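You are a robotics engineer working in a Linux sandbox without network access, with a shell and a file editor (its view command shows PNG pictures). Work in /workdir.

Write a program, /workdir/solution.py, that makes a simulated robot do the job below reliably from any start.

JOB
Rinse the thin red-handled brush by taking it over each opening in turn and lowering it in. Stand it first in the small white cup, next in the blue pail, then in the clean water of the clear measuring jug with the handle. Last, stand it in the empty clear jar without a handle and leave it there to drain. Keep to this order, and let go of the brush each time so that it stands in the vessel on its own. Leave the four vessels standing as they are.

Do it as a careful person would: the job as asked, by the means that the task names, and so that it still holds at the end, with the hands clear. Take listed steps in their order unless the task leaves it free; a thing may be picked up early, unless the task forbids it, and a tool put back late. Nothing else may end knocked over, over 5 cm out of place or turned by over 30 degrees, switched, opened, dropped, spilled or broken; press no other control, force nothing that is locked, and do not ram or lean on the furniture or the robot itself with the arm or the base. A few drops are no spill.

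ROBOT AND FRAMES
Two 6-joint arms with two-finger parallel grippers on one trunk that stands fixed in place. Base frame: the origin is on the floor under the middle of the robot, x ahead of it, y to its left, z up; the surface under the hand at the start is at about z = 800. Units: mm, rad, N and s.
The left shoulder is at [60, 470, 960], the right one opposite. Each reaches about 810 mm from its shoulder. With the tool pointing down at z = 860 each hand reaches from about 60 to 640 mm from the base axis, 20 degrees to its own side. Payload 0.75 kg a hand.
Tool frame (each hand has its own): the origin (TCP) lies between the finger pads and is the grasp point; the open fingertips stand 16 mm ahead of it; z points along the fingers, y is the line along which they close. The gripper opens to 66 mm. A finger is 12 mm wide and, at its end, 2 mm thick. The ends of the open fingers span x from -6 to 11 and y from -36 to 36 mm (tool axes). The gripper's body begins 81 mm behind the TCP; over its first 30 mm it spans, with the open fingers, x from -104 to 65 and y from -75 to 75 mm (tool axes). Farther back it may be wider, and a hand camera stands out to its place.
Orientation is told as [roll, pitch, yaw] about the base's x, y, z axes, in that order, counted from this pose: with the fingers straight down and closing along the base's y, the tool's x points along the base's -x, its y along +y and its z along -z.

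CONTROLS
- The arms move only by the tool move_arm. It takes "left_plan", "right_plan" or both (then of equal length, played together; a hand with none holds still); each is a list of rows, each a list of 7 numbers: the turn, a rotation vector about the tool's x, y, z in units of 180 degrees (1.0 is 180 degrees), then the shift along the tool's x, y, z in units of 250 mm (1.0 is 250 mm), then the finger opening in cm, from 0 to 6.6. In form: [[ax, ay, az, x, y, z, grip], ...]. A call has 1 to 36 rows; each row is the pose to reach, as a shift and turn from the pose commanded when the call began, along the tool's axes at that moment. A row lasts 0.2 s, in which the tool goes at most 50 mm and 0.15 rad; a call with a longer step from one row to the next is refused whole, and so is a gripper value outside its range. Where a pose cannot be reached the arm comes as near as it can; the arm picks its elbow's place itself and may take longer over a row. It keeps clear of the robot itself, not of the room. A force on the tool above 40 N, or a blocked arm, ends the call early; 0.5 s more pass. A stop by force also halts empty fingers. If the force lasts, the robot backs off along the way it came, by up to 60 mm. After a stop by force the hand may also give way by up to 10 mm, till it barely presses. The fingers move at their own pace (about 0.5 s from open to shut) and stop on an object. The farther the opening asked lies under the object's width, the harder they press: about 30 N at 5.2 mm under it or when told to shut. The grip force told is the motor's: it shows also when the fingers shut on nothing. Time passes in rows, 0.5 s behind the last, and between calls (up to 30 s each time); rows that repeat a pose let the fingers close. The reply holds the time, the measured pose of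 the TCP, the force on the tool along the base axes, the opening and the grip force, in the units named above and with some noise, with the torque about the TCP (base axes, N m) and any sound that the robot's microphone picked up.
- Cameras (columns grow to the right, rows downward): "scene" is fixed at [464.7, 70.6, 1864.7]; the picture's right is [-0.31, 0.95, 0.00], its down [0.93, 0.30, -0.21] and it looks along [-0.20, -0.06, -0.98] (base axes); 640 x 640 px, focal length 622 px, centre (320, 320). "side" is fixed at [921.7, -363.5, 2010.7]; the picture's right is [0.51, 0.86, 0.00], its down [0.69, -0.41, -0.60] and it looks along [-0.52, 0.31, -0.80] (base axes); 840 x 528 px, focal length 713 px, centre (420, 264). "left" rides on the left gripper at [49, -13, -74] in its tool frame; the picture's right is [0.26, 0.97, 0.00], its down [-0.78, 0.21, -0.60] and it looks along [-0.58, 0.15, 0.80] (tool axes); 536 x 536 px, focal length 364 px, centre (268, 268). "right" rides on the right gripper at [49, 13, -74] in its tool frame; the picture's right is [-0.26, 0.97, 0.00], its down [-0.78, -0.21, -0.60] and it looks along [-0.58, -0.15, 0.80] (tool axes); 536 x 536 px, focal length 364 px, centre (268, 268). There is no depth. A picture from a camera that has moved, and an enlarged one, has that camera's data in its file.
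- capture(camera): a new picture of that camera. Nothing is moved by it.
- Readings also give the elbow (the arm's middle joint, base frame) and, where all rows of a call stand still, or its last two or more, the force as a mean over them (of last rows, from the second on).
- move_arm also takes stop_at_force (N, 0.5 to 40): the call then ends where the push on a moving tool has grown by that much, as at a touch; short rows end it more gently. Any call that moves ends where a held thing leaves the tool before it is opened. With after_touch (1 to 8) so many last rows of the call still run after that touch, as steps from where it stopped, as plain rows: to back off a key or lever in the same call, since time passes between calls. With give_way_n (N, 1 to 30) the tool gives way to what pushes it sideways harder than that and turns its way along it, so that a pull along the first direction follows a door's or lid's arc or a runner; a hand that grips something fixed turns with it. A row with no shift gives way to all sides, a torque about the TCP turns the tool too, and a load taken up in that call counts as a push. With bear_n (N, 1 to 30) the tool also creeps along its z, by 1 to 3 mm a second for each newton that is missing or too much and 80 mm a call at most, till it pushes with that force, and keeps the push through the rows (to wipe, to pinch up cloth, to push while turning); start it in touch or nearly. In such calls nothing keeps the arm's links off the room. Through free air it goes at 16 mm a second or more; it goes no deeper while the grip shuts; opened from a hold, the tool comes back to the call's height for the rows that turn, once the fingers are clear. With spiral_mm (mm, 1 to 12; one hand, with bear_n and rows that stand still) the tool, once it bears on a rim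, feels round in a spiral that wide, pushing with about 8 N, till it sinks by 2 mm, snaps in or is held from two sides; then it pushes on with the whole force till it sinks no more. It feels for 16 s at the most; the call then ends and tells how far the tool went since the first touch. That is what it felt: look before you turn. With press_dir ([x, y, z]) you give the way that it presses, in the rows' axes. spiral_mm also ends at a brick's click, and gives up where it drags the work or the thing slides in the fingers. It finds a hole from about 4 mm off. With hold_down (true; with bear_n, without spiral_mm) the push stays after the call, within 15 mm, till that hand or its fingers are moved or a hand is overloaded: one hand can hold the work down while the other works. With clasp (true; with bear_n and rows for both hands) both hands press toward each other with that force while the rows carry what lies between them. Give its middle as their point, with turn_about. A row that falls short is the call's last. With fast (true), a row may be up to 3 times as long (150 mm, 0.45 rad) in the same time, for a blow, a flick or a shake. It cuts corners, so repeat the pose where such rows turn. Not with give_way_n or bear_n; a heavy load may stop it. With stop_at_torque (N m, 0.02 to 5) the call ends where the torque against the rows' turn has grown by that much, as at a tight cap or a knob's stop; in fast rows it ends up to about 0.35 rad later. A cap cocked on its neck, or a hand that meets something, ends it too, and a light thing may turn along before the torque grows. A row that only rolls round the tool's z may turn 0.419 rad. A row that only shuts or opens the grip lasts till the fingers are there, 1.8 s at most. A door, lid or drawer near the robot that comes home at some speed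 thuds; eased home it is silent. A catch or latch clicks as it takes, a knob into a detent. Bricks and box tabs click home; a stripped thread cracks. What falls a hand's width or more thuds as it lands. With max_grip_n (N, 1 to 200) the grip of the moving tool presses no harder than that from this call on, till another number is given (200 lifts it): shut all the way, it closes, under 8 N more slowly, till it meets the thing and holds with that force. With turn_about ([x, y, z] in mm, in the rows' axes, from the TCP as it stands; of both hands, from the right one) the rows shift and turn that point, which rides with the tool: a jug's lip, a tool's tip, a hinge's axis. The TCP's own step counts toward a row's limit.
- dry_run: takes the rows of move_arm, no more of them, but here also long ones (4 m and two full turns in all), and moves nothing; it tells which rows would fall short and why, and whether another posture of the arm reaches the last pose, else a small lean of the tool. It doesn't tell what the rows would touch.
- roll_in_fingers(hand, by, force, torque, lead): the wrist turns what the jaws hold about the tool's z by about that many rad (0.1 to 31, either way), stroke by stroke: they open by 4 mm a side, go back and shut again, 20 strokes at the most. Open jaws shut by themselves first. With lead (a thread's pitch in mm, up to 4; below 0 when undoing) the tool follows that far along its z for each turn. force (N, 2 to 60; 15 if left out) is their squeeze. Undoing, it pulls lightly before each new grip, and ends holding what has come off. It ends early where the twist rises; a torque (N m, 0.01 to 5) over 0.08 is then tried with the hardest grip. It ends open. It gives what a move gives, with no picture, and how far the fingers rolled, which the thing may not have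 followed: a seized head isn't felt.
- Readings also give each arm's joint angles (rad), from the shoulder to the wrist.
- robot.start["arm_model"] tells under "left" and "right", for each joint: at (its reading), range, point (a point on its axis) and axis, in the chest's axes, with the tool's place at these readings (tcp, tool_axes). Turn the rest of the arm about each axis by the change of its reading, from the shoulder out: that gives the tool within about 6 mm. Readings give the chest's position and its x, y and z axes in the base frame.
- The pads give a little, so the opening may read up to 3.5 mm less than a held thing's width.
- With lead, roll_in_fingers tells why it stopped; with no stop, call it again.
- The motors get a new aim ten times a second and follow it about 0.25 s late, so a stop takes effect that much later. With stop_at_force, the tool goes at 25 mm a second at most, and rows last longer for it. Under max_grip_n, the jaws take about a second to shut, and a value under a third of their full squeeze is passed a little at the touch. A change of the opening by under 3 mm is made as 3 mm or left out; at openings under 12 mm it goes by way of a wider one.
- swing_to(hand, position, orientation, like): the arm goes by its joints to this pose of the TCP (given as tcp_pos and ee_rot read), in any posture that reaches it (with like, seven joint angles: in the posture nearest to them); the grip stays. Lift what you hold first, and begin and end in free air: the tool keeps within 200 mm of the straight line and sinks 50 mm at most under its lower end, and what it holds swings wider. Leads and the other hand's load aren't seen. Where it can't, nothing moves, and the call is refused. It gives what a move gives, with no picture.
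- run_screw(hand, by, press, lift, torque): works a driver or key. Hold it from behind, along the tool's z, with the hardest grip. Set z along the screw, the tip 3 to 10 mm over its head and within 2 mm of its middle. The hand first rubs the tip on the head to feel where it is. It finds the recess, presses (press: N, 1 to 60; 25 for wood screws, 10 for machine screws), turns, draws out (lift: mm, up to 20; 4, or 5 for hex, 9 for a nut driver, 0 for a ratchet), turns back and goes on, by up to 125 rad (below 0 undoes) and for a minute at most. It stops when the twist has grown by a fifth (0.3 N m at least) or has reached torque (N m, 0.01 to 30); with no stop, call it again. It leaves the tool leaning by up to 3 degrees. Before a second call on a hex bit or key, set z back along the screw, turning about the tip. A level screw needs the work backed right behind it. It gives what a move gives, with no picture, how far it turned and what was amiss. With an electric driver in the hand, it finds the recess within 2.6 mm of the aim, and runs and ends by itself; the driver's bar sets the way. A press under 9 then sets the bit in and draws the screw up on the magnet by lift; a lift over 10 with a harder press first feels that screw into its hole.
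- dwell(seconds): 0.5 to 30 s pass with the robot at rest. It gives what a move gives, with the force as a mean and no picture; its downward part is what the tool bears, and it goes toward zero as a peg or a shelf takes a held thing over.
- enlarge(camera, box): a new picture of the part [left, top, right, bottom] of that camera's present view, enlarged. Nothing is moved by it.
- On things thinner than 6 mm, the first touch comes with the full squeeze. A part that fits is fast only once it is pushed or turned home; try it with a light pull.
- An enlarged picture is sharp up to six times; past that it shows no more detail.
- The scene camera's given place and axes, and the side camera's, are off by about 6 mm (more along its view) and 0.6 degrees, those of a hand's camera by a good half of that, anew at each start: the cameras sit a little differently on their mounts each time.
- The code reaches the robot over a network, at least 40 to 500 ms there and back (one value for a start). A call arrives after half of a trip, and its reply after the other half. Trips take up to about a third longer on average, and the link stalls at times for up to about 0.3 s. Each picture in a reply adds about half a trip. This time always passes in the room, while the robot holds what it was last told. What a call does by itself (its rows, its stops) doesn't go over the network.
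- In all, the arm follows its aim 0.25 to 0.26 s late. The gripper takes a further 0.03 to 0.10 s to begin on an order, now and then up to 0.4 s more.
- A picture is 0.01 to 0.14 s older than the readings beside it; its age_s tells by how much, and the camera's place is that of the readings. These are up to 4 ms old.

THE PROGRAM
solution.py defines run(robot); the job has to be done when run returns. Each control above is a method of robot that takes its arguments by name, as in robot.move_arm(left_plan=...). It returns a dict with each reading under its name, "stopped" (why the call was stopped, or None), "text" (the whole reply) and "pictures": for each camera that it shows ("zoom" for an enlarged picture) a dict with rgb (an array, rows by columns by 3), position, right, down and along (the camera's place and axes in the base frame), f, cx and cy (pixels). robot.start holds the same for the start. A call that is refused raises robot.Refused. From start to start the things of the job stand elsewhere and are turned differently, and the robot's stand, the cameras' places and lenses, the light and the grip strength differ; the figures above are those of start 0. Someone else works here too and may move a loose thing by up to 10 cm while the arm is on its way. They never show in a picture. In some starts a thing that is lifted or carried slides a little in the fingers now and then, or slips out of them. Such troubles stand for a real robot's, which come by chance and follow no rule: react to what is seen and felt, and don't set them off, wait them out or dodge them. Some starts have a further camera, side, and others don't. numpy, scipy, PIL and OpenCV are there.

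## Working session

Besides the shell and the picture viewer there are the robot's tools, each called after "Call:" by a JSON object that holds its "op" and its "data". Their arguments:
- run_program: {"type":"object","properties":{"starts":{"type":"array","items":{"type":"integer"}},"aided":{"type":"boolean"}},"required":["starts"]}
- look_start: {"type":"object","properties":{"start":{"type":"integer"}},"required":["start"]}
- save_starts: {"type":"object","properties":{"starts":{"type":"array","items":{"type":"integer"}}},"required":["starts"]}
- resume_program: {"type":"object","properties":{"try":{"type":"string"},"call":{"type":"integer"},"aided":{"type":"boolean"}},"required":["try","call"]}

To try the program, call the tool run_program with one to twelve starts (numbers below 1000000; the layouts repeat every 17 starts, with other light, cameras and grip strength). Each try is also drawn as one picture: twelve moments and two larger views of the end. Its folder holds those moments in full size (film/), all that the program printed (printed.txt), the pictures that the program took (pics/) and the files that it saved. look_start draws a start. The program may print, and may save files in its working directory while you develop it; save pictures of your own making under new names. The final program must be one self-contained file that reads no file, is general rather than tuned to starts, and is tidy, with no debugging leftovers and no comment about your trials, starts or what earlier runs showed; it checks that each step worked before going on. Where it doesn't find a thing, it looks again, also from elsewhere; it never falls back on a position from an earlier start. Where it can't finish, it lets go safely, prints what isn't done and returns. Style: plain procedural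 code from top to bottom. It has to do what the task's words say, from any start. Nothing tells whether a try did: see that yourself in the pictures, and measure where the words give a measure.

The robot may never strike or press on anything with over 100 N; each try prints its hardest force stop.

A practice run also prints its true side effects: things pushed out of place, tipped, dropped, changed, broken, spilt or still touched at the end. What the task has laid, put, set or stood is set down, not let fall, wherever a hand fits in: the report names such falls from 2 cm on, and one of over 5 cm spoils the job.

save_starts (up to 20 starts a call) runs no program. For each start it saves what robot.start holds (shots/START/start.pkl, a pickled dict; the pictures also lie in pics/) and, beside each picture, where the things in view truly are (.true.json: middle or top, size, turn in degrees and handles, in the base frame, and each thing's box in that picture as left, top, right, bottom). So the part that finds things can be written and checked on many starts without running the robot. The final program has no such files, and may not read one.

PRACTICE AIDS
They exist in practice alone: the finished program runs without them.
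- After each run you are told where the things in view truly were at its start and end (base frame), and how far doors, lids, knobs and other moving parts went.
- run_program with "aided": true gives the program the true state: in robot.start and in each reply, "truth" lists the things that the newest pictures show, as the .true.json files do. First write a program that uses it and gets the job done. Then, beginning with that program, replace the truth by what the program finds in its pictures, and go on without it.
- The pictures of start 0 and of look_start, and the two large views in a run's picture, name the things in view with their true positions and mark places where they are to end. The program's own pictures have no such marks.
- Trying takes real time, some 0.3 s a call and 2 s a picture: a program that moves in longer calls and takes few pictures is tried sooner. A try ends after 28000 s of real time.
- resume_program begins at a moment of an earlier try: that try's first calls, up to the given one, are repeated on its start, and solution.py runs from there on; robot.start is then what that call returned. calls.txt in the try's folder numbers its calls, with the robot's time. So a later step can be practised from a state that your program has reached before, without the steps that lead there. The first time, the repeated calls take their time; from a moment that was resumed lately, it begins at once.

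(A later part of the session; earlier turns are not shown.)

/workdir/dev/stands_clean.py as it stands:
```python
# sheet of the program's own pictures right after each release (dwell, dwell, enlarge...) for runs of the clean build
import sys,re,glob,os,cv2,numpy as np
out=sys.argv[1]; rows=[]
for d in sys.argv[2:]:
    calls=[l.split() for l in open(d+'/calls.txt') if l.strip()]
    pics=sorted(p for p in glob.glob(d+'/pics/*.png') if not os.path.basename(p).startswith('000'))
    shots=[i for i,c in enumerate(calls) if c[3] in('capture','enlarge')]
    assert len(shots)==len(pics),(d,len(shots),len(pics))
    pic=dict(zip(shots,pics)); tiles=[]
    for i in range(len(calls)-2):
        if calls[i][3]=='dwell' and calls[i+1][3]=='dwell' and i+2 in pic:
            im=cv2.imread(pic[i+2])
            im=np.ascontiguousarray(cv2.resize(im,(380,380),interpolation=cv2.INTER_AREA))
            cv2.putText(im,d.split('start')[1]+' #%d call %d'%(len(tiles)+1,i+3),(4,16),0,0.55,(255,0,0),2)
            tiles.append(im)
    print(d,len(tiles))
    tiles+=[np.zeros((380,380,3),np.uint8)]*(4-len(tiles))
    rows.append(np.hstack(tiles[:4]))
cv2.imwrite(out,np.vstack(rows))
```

View /workdir/dev/s4.png

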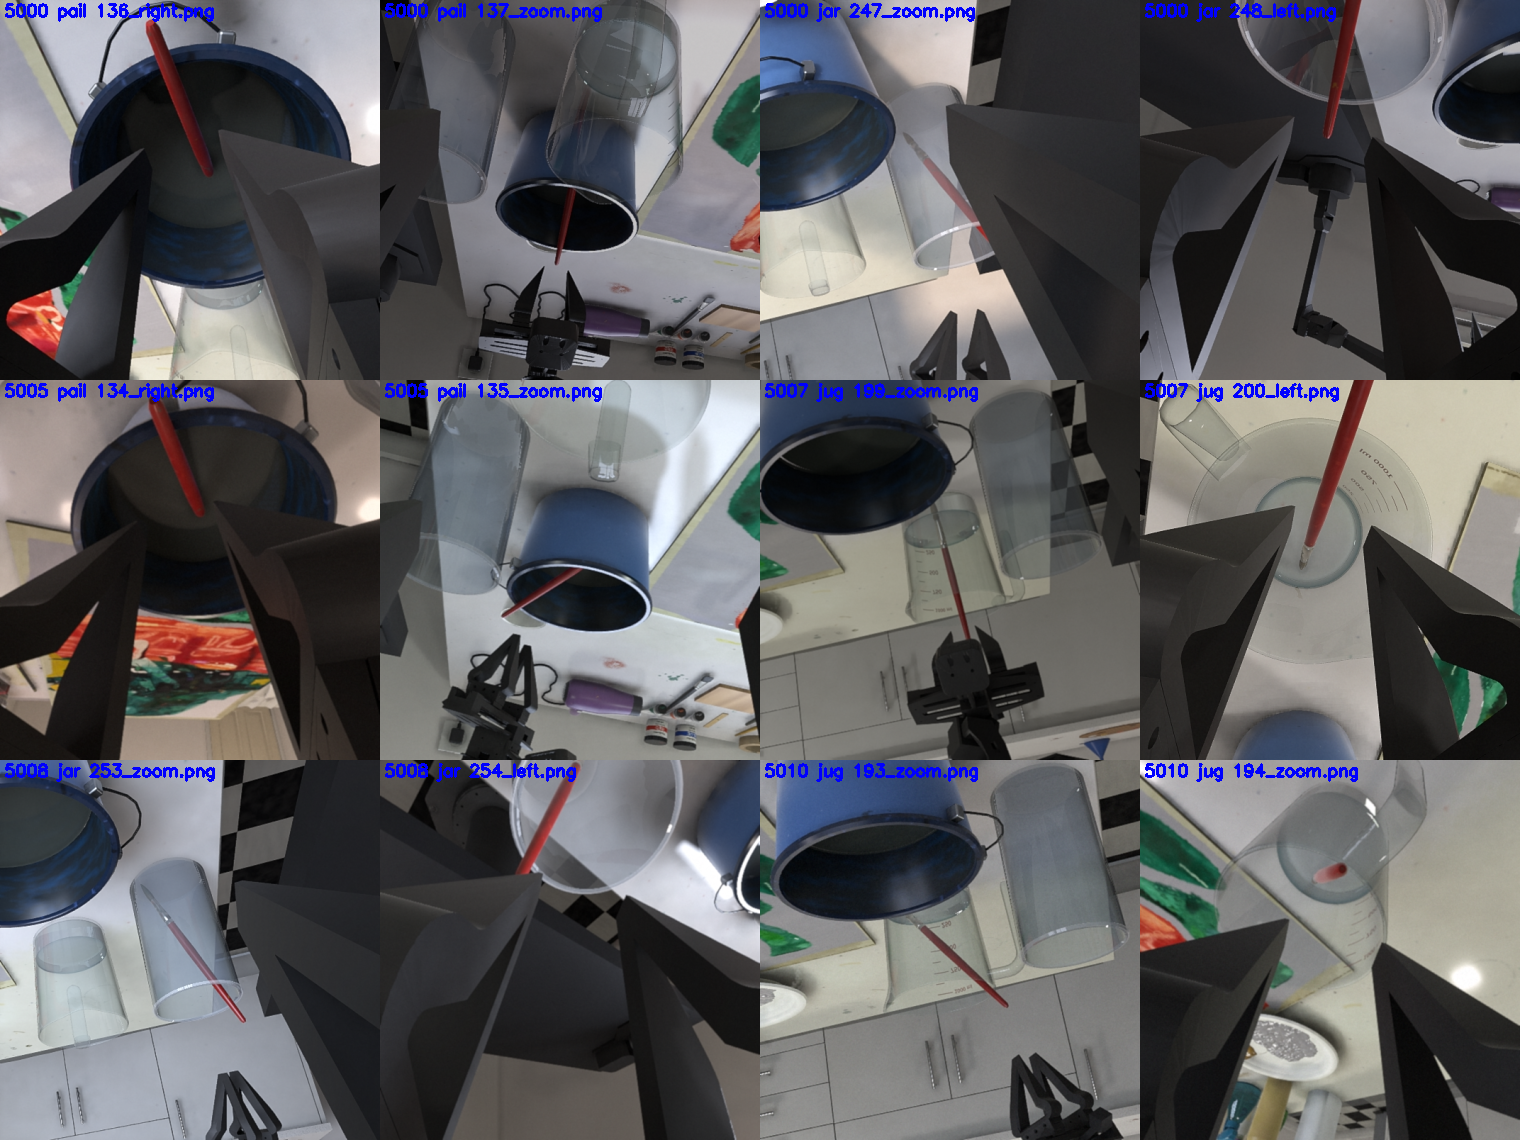

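View /workdir/dev/s5.png

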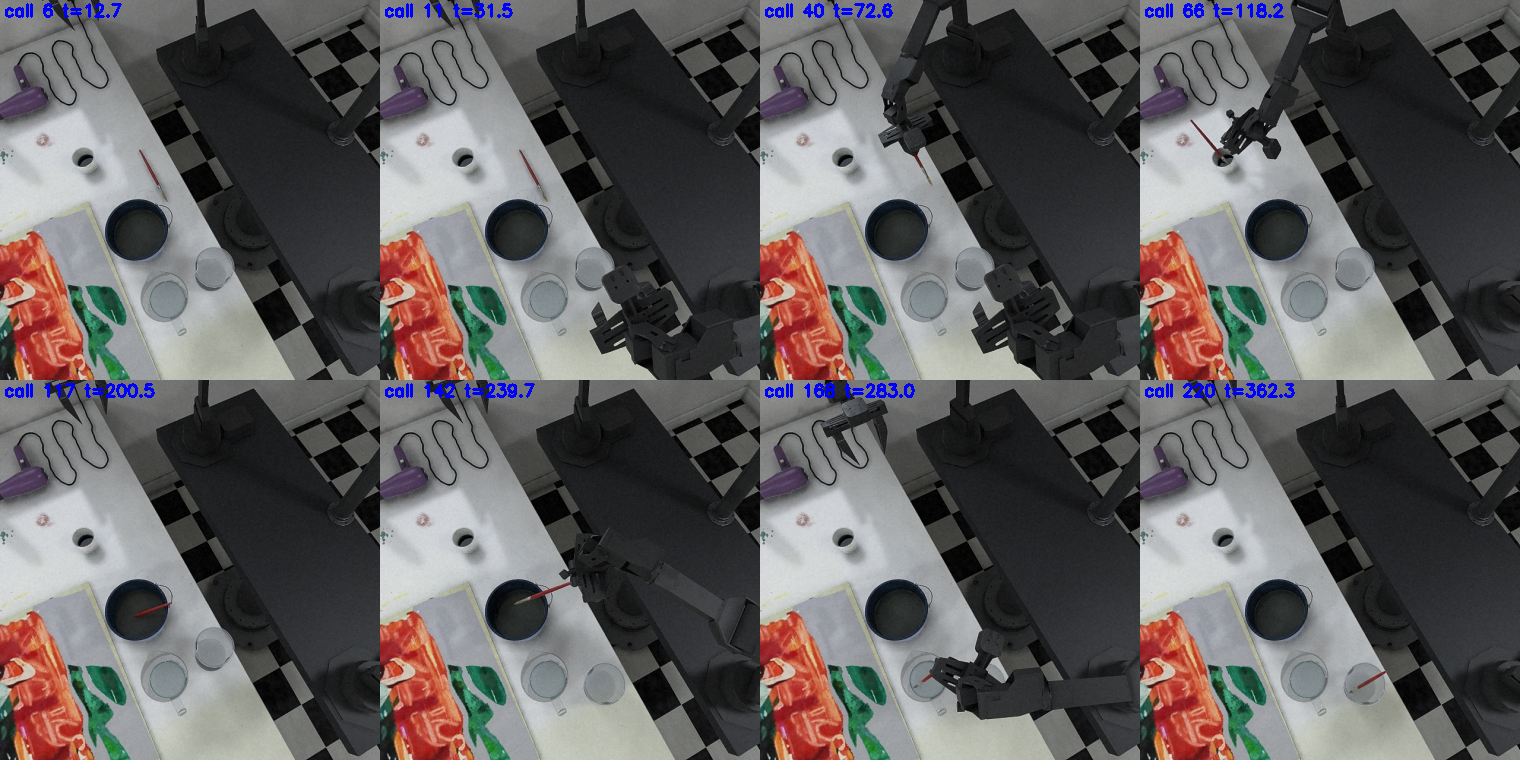

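Call:
{"op": "run_program", "data": {"starts": [5012,5013,5014,5015,5016,5017,5018,5019,5020,5021,5022,5023]}}

```text
start 5012: the program ran to its end; ended at 345 s after 225 calls; force stops 0; side effects: none; picture: runs/025_start5012/film.png
truly, at the start (base frame, mm): red round brush middle [300.0, -170.0, 805.0], turned 90.0 degrees; mixing cup middle [456.0, -189.0, 836.0], turned 99.0 degrees; water pail middle [418.0, 0.0, 856.0], turned 90.0 degrees; measuring jug middle [392.0, 311.0, 872.0], turned 158.0 degrees; clear water jar middle [280.0, 120.0, 885.0], turned 90.0 degrees; pail's wire loop middle [322.0, -5.0, 898.0], turned to -0.0 degrees (shut 0.0, open 85.0)
truly, at the end (base frame, mm): red round brush middle [274.0, 113.0, 900.0], turned 30.0 degrees; mixing cup middle [454.0, -190.0, 836.0], turned 100.0 degrees; water pail middle [418.0, 0.0, 856.0], turned 90.0 degrees; measuring jug middle [392.0, 312.0, 872.0], turned 159.0 degrees; clear water jar middle [280.0, 120.0, 885.0], turned 90.0 degrees; hair dryer middle [591.0, -670.0, 835.0], turned 0.0 degrees; hair dryer cord middle [384.0, -725.0, 807.0]
truly, parts that move: pail's wire loop turns from 0 (shut) to 85 (open) degrees: -0 at the start, -0 to -0 on the way, -0 at the end
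Done: the brush has stood in the cup, the pail and the jug, and is left in the jar.

start 5013: the program ran to its end; ended at 374 s after 223 calls; force stops 0; side effects: none; picture: runs/025_start5013/film.png
truly, at the start (base frame, mm): red round brush middle [400.0, -170.0, 805.0], turned 90.0 degrees; mixing cup middle [511.0, -238.0, 836.0], turned 36.0 degrees; water pail middle [521.0, -34.0, 856.0], turned -94.0 degrees; measuring jug middle [558.0, 192.0, 872.0], turned 92.0 degrees; clear water jar middle [368.0, 164.0, 885.0], turned -104.0 degrees; pail's wire loop middle [617.0, -36.0, 898.0], turned to -0.0 degrees (shut 0.0, open 85.0)
truly, at the end (base frame, mm): red round brush middle [361.0, 166.0, 899.0], turned -30.0 degrees; mixing cup middle [511.0, -238.0, 836.0], turned 35.0 degrees; water pail middle [521.0, -34.0, 856.0], turned -94.0 degrees; measuring jug middle [558.0, 192.0, 872.0], turned 92.0 degrees; clear water jar middle [369.0, 163.0, 885.0], turned -104.0 degrees; hair dryer cord middle [484.0, -725.0, 807.0]; hair dryer middle [691.0, -670.0, 835.0], turned 0.0 degrees
truly, parts that move: pail's wire loop turns from 0 (shut) to 85 (open) degrees: -0 at the start, -0 to -0 on the way, -0 at the end; dryer switch slides from 0 (shut) to 13 (open) mm: 0 at the start, 0 to 0 on the way, 0 at the end
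Done: the brush has stood in the cup, the pail and the jug, and is left in the jar.

start 5014: the program ran to its end; ended at 413 s after 223 calls; force stops 0; side effects: none; picture: runs/025_start5014/film.png
truly, at the start (base frame, mm): red round brush middle [400.0, -120.0, 805.0], turned 90.0 degrees; mixing cup middle [500.0, -95.0, 836.0], turned -70.0 degrees; water pail middle [518.0, 50.0, 856.0], turned 90.0 degrees; measuring jug middle [460.0, 369.0, 872.0], turned 124.0 degrees; clear water jar middle [360.0, 78.0, 885.0], turned -9.0 degrees; pail's wire loop middle [422.0, 45.0, 898.0], turned to -0.0 degrees (shut 0.0, open 85.0); hair dryer cord middle [484.0, -675.0, 807.0]
truly, at the end (base frame, mm): red round brush middle [358.0, 86.0, 900.0], turned -78.0 degrees; mixing cup middle [500.0, -94.0, 836.0], turned -70.0 degrees; water pail middle [518.0, 50.0, 856.0], turned 90.0 degrees; measuring jug middle [460.0, 369.0, 872.0], turned 125.0 degrees; clear water jar middle [360.0, 78.0, 885.0], turned -9.0 degrees; hair dryer cord middle [484.0, -675.0, 807.0]; hair dryer plug middle [370.0, -848.0, 930.0], turned 180.0 degrees; hair dryer middle [691.0, -620.0, 835.0], turned 0.0 degrees
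truly, parts that move: pail's wire loop turns from 0 (shut) to 85 (open) degrees: -0 at the start, -0 to -0 on the way, -0 at the end; dryer switch slides from 0 (shut) to 13 (open) mm: 0 at the start, 0 to 0 on the way, 0 at the end
Done: the brush has stood in the cup, the pail and the jug, and is left in the jar.

start 5015: the program ran to its end; ended at 360 s after 219 calls; force stops 0; side effects: none; picture: runs/025_start5015/film.png
truly, at the start (base frame, mm): red round brush middle [350.0, -220.0, 805.0], turned 90.0 degrees; mixing cup middle [434.0, -233.0, 836.0], turned 59.0 degrees; water pail middle [468.0, -50.0, 856.0], turned 90.0 degrees; measuring jug middle [480.0, 165.0, 872.0], turned 90.0 degrees; clear water jar middle [310.0, 169.0, 885.0], turned 101.0 degrees; pail's wire loop middle [372.0, -55.0, 898.0], turned to -0.0 degrees (shut 0.0, open 85.0)
truly, at the end (base frame, mm): red round brush middle [302.0, 164.0, 900.0], turned 19.0 degrees; mixing cup middle [433.0, -233.0, 836.0], turned 59.0 degrees; water pail middle [468.0, -50.0, 856.0], turned 90.0 degrees; measuring jug middle [480.0, 165.0, 872.0], turned 90.0 degrees; clear water jar middle [310.0, 169.0, 885.0], turned 101.0 degrees; hair dryer middle [641.0, -720.0, 835.0], turned 0.0 degrees; dryer switch middle [603.0, -729.0, 855.0], slid to 0.0 (shut 0.0, open 13.0); hair dryer cord middle [434.0, -775.0, 807.0]
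truly, parts that move: pail's wire loop turns from 0 (shut) to 85 (open) degrees: -0 at the start, -0 to -0 on the way, -0 at the end; dryer switch slides from 0 (shut) to 13 (open) mm: 0 at the start, 0 to 0 on the way, 0 at the end
Done: the brush has stood in the cup, the pail and the jug, and is left in the jar.

start 5016: the program ran to its end; ended at 443 s after 227 calls; force stops 0; side effects: none; picture: runs/025_start5016/film.png
truly, at the start (base frame, mm): red round brush middle [300.0, -120.0, 805.0], turned 90.0 degrees; mixing cup middle [434.0, -262.0, 836.0], turned 173.0 degrees; water pail middle [418.0, 50.0, 856.0], turned 90.0 degrees; measuring jug middle [419.0, 304.0, 872.0], turned 111.0 degrees; clear water jar middle [259.0, 243.0, 885.0], turned -5.0 degrees; pail's wire loop middle [322.0, 45.0, 898.0], turned to -0.0 degrees (shut 0.0, open 85.0)
truly, at the end (base frame, mm): red round brush middle [255.0, 236.0, 899.0], turned 75.0 degrees; mixing cup middle [431.0, -263.0, 836.0], turned 177.0 degrees; water pail middle [418.0, 50.0, 856.0], turned 90.0 degrees; measuring jug middle [419.0, 304.0, 872.0], turned 111.0 degrees; clear water jar middle [259.0, 243.0, 885.0], turned -5.0 degrees; hair dryer middle [591.0, -620.0, 835.0], turned 0.0 degrees; hair dryer cord middle [384.0, -675.0, 807.0]; hair dryer plug middle [270.0, -848.0, 930.0], turned 180.0 degrees
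truly, parts that move: pail's wire loop turns from 0 (shut) to 85 (open) degrees: -0 at the start, -0 to -0 on the way, -0 at the end; dryer switch slides from 0 (shut) to 13 (open) mm: 0 at the start, 0 to 0 on the way, 0 at the end
Done: the brush has stood in the cup, the pail and the jug, and is left in the jar.

start 5017: the program ran to its end; ended at 326 s after 217 calls; force stops 0; side effects: none; picture: runs/025_start5017/film.png
truly, at the start (base frame, mm): red round brush middle [300.0, -220.0, 805.0], turned 90.0 degrees; mixing cup middle [396.0, -194.0, 836.0], turned 15.0 degrees; water pail middle [409.0, -36.0, 856.0], turned -179.0 degrees; measuring jug middle [430.0, 165.0, 872.0], turned 90.0 degrees; clear water jar middle [275.0, 113.0, 885.0], turned -3.0 degrees; pail's wire loop middle [416.0, -132.0, 898.0], turned to -0.0 degrees (shut 0.0, open 85.0)
truly, at the end (base frame, mm): red round brush middle [277.0, 103.0, 900.0], turned 92.0 degrees; mixing cup middle [395.0, -194.0, 836.0], turned 17.0 degrees; water pail middle [407.0, -34.0, 856.0], turned -178.0 degrees; measuring jug middle [430.0, 165.0, 872.0], turned 90.0 degrees; clear water jar middle [275.0, 113.0, 885.0], turned -3.0 degrees; hair dryer middle [591.0, -720.0, 835.0], turned 0.0 degrees; pail's wire loop middle [416.0, -129.0, 898.0], turned to -0.0 degrees (shut 0.0, open 85.0)
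truly, parts that move: pail's wire loop turns from 0 (shut) to 85 (open) degrees: -0 at the start, -0 to -0 on the way, -0 at the end
Done: the brush has stood in the cup, the pail and the jug, and is left in the jar.

start 5018: the program ran to its end; ended at 359 s after 223 calls; force stops 0; side effects: none; picture: runs/025_start5018/film.png
truly, at the start (base frame, mm): red round brush middle [350.0, -170.0, 805.0], turned 90.0 degrees; mixing cup middle [427.0, -288.0, 836.0], turned 154.0 degrees; water pail middle [468.0, 0.0, 856.0], turned 90.0 degrees; measuring jug middle [418.0, 301.0, 872.0], turned -33.0 degrees; clear water jar middle [330.0, 120.0, 885.0], turned 90.0 degrees; pail's wire loop middle [372.0, -5.0, 898.0], turned to -0.0 degrees (shut 0.0, open 85.0)
truly, at the end (base frame, mm): red round brush middle [323.0, 123.0, 899.0], turned -32.0 degrees; mixing cup middle [427.0, -288.0, 836.0], turned 154.0 degrees; water pail middle [468.0, 0.0, 856.0], turned 90.0 degrees; measuring jug middle [418.0, 301.0, 872.0], turned -33.0 degrees; clear water jar middle [330.0, 120.0, 885.0], turned 90.0 degrees; hair dryer cord middle [434.0, -725.0, 807.0]; hair dryer middle [641.0, -670.0, 835.0], turned 0.0 degrees
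truly, parts that move: pail's wire loop turns from 0 (shut) to 85 (open) degrees: -0 at the start, -0 to -0 on the way, -0 at the end; dryer switch slides from 0 (shut) to 13 (open) mm: 0 at the start, 0 to 0 on the way, 0 at the end
Done: the brush has stood in the cup, the pail and the jug, and is left in the jar.

start 5019: the program ran to its end; ended at 327 s after 217 calls; force stops 0; side effects: none; picture: runs/025_start5019/film.png
truly, at the start (base frame, mm): red round brush middle [350.0, -220.0, 805.0], turned 90.0 degrees; mixing cup middle [519.0, -214.0, 836.0], turned -55.0 degrees; water pail middle [468.0, -50.0, 856.0], turned 90.0 degrees; measuring jug middle [449.0, 237.0, 872.0], turned -91.0 degrees; clear water jar middle [306.0, 78.0, 885.0], turned 86.0 degrees; pail's wire loop middle [372.0, -55.0, 898.0], turned to -0.0 degrees (shut 0.0, open 85.0)
truly, at the end (base frame, mm): red round brush middle [297.0, 81.0, 900.0], turned -30.0 degrees; mixing cup middle [519.0, -214.0, 836.0], turned -55.0 degrees; water pail middle [468.0, -50.0, 856.0], turned 90.0 degrees; measuring jug middle [449.0, 237.0, 872.0], turned -91.0 degrees; clear water jar middle [306.0, 78.0, 885.0], turned 86.0 degrees
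truly, parts that move: pail's wire loop turns from 0 (shut) to 85 (open) degrees: -0 at the start, -0 to -0 on the way, -0 at the end
Done: the brush has stood in the cup, the pail and the jug, and is left in the jar.

start 5020: the program ran to its end; ended at 359 s after 221 calls; force stops 0; side effects: none; picture: runs/025_start5020/film.png
truly, at the start (base frame, mm): red round brush middle [350.0, -170.0, 805.0], turned 90.0 degrees; mixing cup middle [486.0, -231.0, 836.0], turned -20.0 degrees; water pail middle [468.0, 0.0, 856.0], turned 90.0 degrees; measuring jug middle [460.0, 312.0, 872.0], turned 53.0 degrees; clear water jar middle [330.0, 120.0, 885.0], turned 90.0 degrees; pail's wire loop middle [372.0, -5.0, 898.0], turned to -0.0 degrees (shut 0.0, open 85.0)
truly, at the end (base frame, mm): red round brush middle [333.0, 112.0, 900.0], turned 106.0 degrees; mixing cup middle [486.0, -230.0, 836.0], turned -20.0 degrees; water pail middle [468.0, 0.0, 856.0], turned 90.0 degrees; measuring jug middle [460.0, 312.0, 872.0], turned 53.0 degrees; clear water jar middle [330.0, 120.0, 885.0], turned 90.0 degrees; hair dryer middle [641.0, -670.0, 835.0], turned 0.0 degrees; hair dryer cord middle [435.0, -725.0, 807.0]
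truly, parts that move: pail's wire loop turns from 0 (shut) to 85 (open) degrees: -0 at the start, -0 to -0 on the way, -0 at the end; dryer switch slides from 0 (shut) to 13 (open) mm: 0 at the start, 0 to 0 on the way, 0 at the end
Done: the brush has stood in the cup, the pail and the jug, and is left in the jar.

start 5021: the program ran to its end; ended at 330 s after 225 calls; force stops 0; side effects: none; picture: runs/025_start5021/film.png
truly, at the start (base frame, mm): red round brush middle [400.0, -170.0, 805.0], turned 90.0 degrees; mixing cup middle [573.0, -299.0, 836.0], turned 108.0 degrees; water pail middle [518.0, 0.0, 856.0], turned 90.0 degrees; measuring jug middle [530.0, 215.0, 872.0], turned 90.0 degrees; clear water jar middle [387.0, 196.0, 885.0], turned -75.0 degrees; pail's wire loop middle [422.0, -5.0, 898.0], turned to -0.0 degrees (shut 0.0, open 85.0)
truly, at the end (base frame, mm): red round brush middle [382.0, 204.0, 900.0], turned -61.0 degrees; mixing cup middle [573.0, -299.0, 836.0], turned 109.0 degrees; water pail middle [518.0, 0.0, 856.0], turned 90.0 degrees; measuring jug middle [529.0, 215.0, 872.0], turned 90.0 degrees; clear water jar middle [387.0, 196.0, 885.0], turned -75.0 degrees; hair dryer cord middle [484.0, -725.0, 807.0]; dryer switch middle [653.0, -679.0, 855.0], slid to 0.0 (shut 0.0, open 13.0); hair dryer middle [691.0, -670.0, 835.0], turned 0.0 degrees
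truly, parts that move: pail's wire loop turns from 0 (shut) to 85 (open) degrees: -0 at the start, -0 to -0 on the way, -0 at the end; dryer switch slides from 0 (shut) to 13 (open) mm: 0 at the start, 0 to 0 on the way, 0 at the end
Done: the brush has stood in the cup, the pail and the jug, and is left in the jar.

start 5022: the program ran to its end; ended at 390 s after 220 calls; force stops 0; side effects: none; picture: runs/025_start5022/film.png
truly, at the start (base frame, mm): red round brush middle [350.0, -170.0, 805.0], turned 90.0 degrees; mixing cup middle [414.0, -176.0, 836.0], turned 87.0 degrees; water pail middle [468.0, 0.0, 856.0], turned 90.0 degrees; measuring jug middle [425.0, 319.0, 872.0], turned -77.0 degrees; clear water jar middle [330.0, 120.0, 885.0], turned 90.0 degrees; pail's wire loop middle [372.0, -5.0, 898.0], turned to -0.0 degrees (shut 0.0, open 85.0)
truly, at the end (base frame, mm): red round brush middle [331.0, 112.0, 900.0], turned 103.0 degrees; mixing cup middle [412.0, -176.0, 836.0], turned 89.0 degrees; water pail middle [468.0, 0.0, 856.0], turned 90.0 degrees; measuring jug middle [425.0, 319.0, 872.0], turned -77.0 degrees; clear water jar middle [330.0, 120.0, 885.0], turned 90.0 degrees; hair dryer middle [641.0, -670.0, 835.0], turned 0.0 degrees; hair dryer cord middle [434.0, -725.0, 807.0]
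truly, parts that move: pail's wire loop turns from 0 (shut) to 85 (open) degrees: -0 at the start, -0 to -0 on the way, -0 at the end
Done: the brush has stood in the cup, the pail and the jug, and is left in the jar.

start 5023: the program ran to its end; ended at 349 s after 226 calls; force stops 0; side effects: none; picture: runs/025_start5023/film.png
truly, at the start (base frame, mm): red round brush middle [350.0, -170.0, 805.0], turned 90.0 degrees; mixing cup middle [442.0, -247.0, 836.0], turned -141.0 degrees; water pail middle [468.0, 0.0, 856.0], turned 90.0 degrees; measuring jug middle [430.0, 281.0, 872.0], turned 170.0 degrees; clear water jar middle [330.0, 120.0, 885.0], turned 90.0 degrees; pail's wire loop middle [372.0, -5.0, 898.0], turned to -0.0 degrees (shut 0.0, open 85.0)
truly, at the end (base frame, mm): red round brush middle [322.0, 124.0, 900.0], turned -29.0 degrees; mixing cup middle [442.0, -247.0, 836.0], turned -141.0 degrees; water pail middle [468.0, 0.0, 856.0], turned 90.0 degrees; measuring jug middle [430.0, 281.0, 872.0], turned 170.0 degrees; clear water jar middle [330.0, 120.0, 885.0], turned 90.0 degrees; hair dryer middle [641.0, -670.0, 835.0], turned 0.0 degrees; hair dryer cord middle [434.0, -725.0, 807.0]
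truly, parts that move: pail's wire loop turns from 0 (shut) to 85 (open) degrees: -0 at the start, -0 to -0 on the way, -0 at the end; dryer switch slides from 0 (shut) to 13 (open) mm: 0 at the start, 0 to 0 on the way, 0 at the end
Done: the brush has stood in the cup, the pail and the jug, and is left in the jar.
```

```bash
cd /workdir; python3 dev/stands_clean.py dev/s6.png runs/025_start501[2-5]; python3 dev/stands_clean.py dev/s7.png runs/025_start501[6-9]; python3 dev/stands_clean.py dev/s8.png runs/025_start502[0-3]; md5sum solution.py runs/025_start5023/solution.py
```

```text
runs/025_start5012 4
runs/025_start5013 4
runs/025_start5014 4
runs/025_start5015 4
runs/025_start5016 4
runs/025_start5017 4
runs/025_start5018 4
runs/025_start5019 4
runs/025_start5020 4
runs/025_start5021 4
runs/025_start5022 4
runs/025_start5023 4
e68ea9ced92952c14b7a86becab9675e  solution.py
e68ea9ced92952c14b7a86becab9675e  runs/025_start5023/solution.py
```

View /workdir/dev/s6.png

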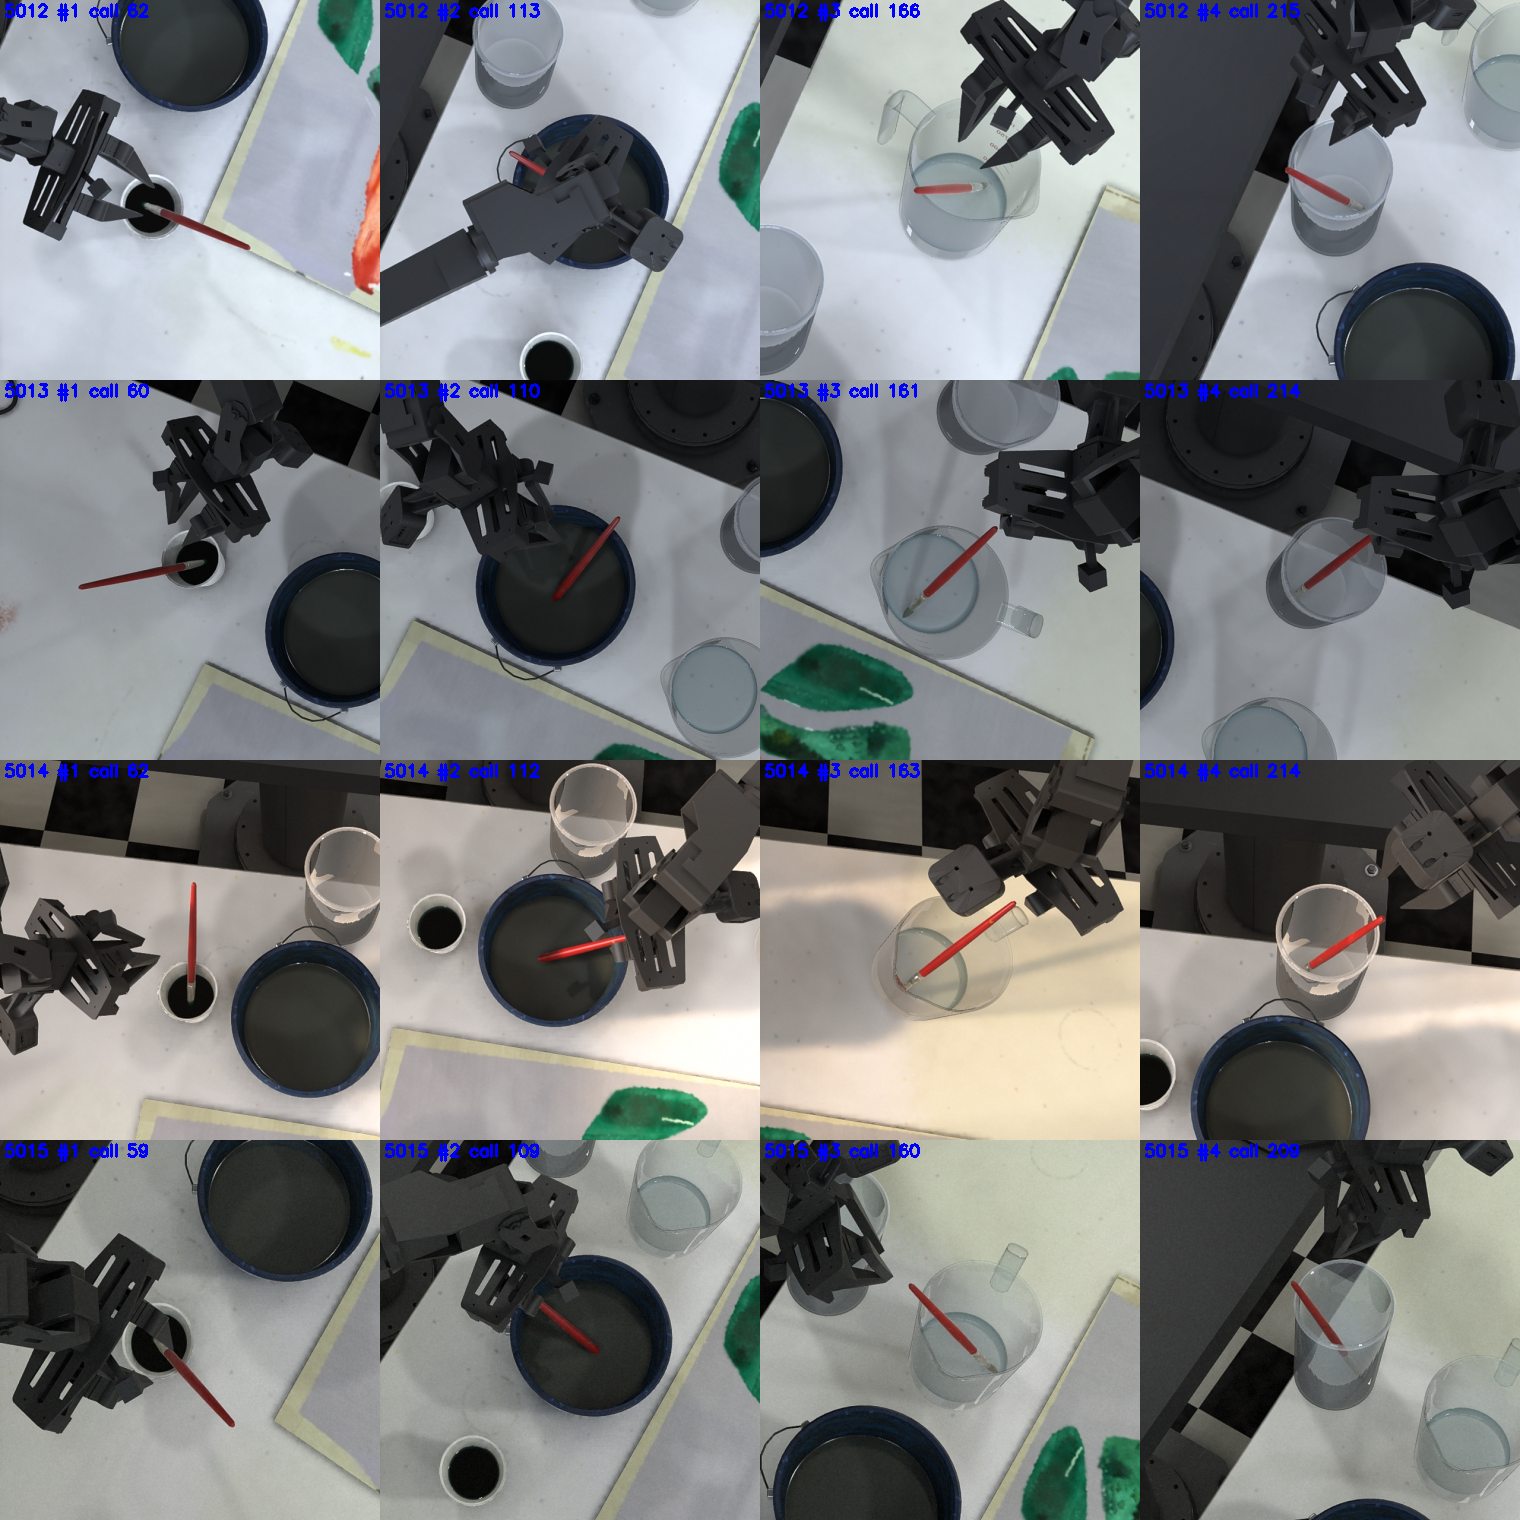

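View /workdir/dev/s7.png

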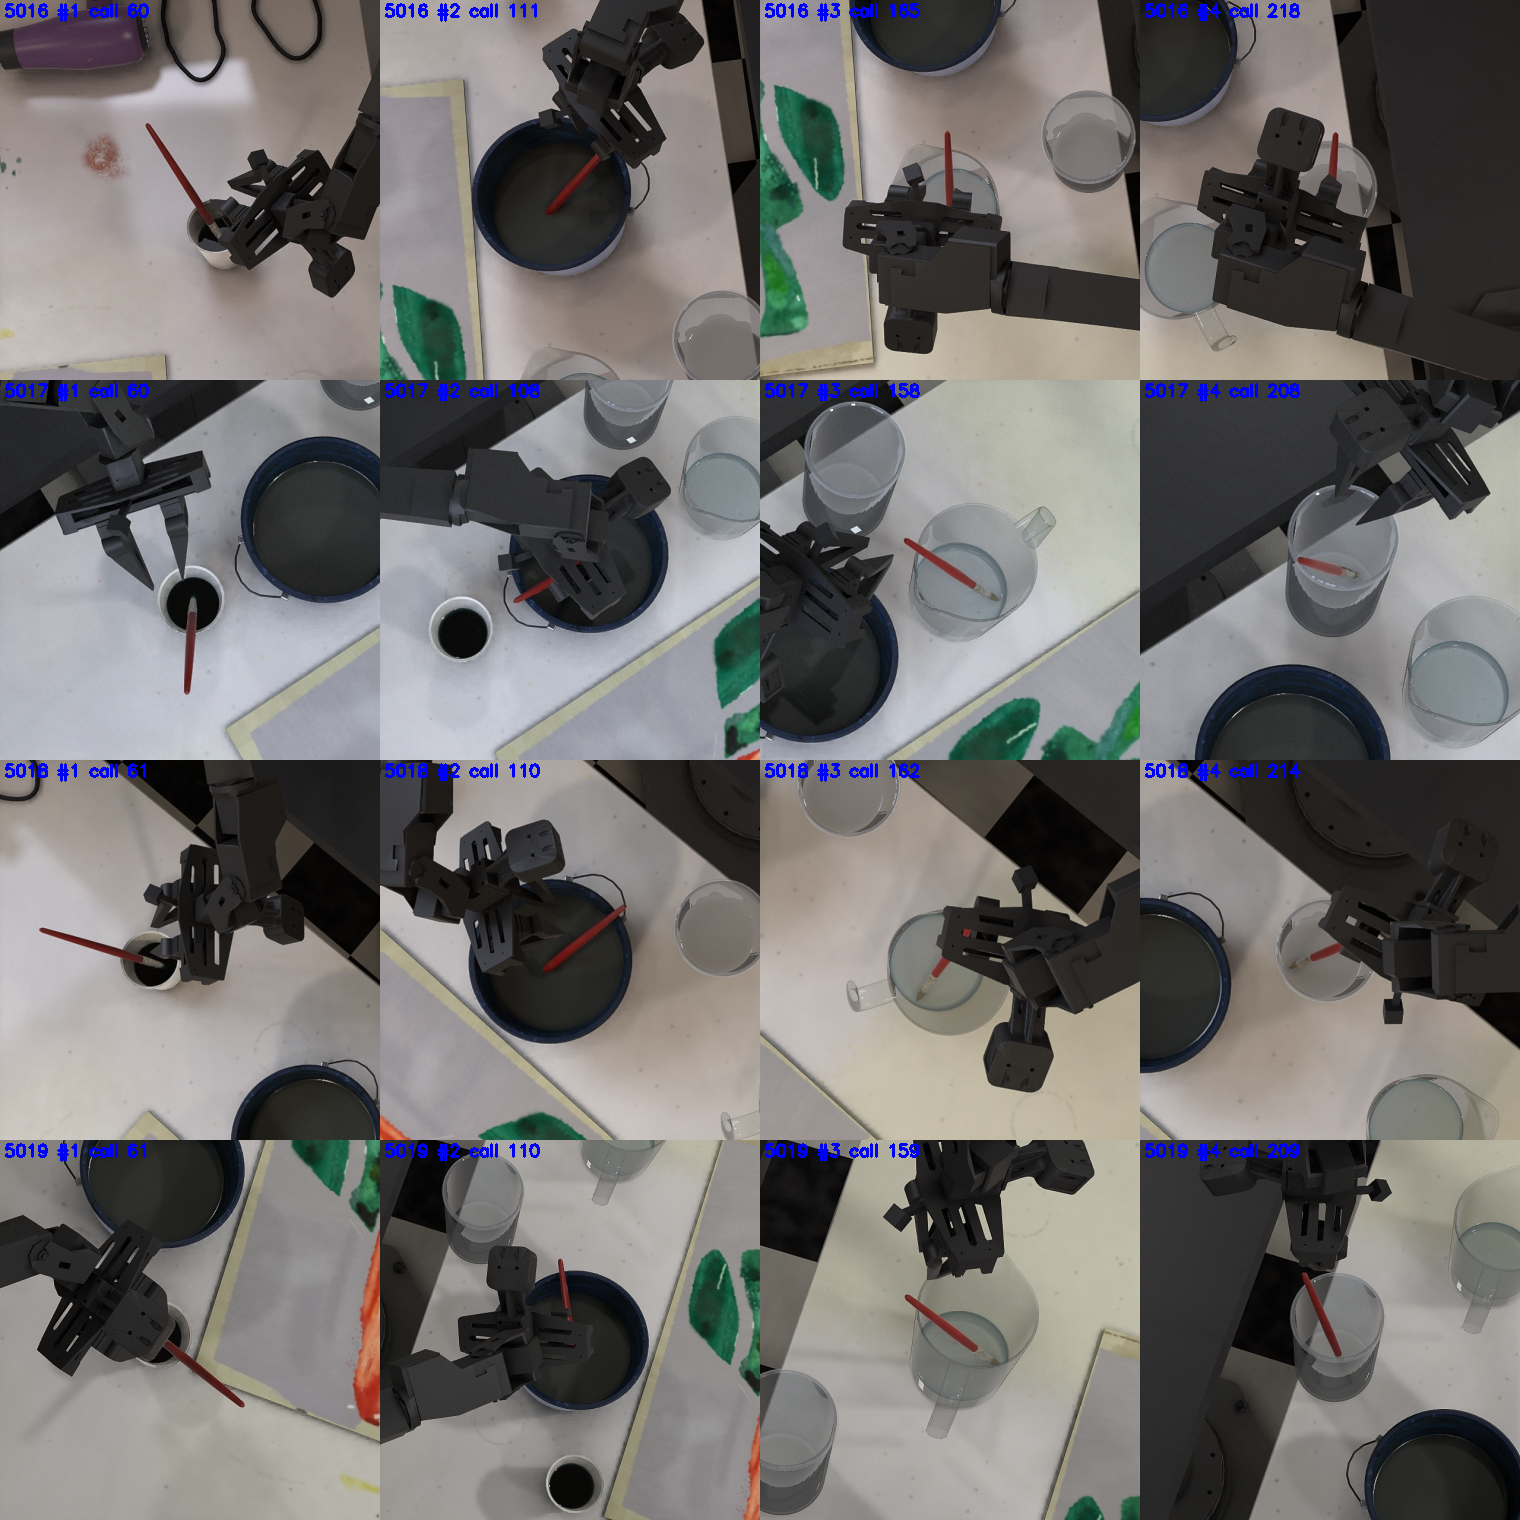

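View /workdir/dev/s8.png

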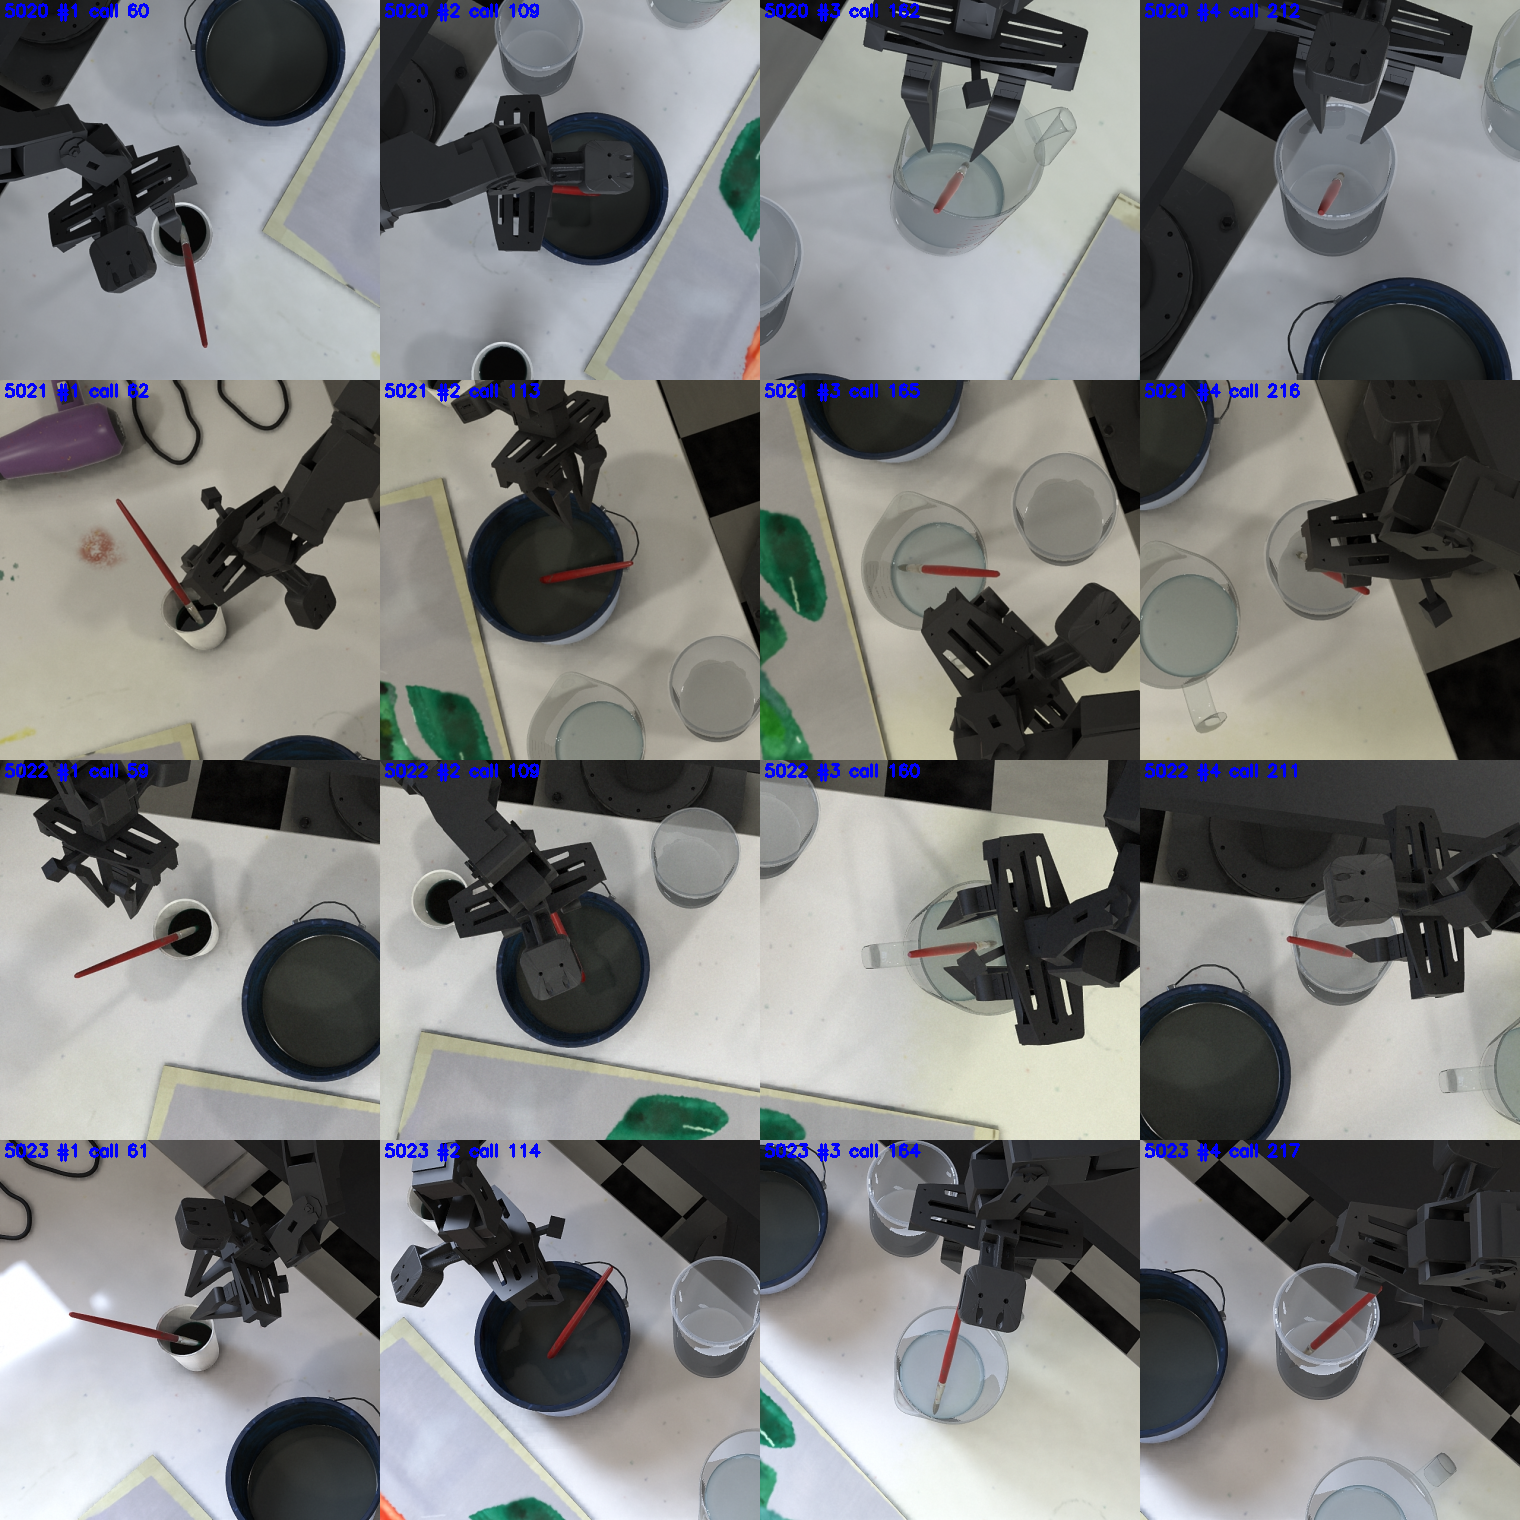

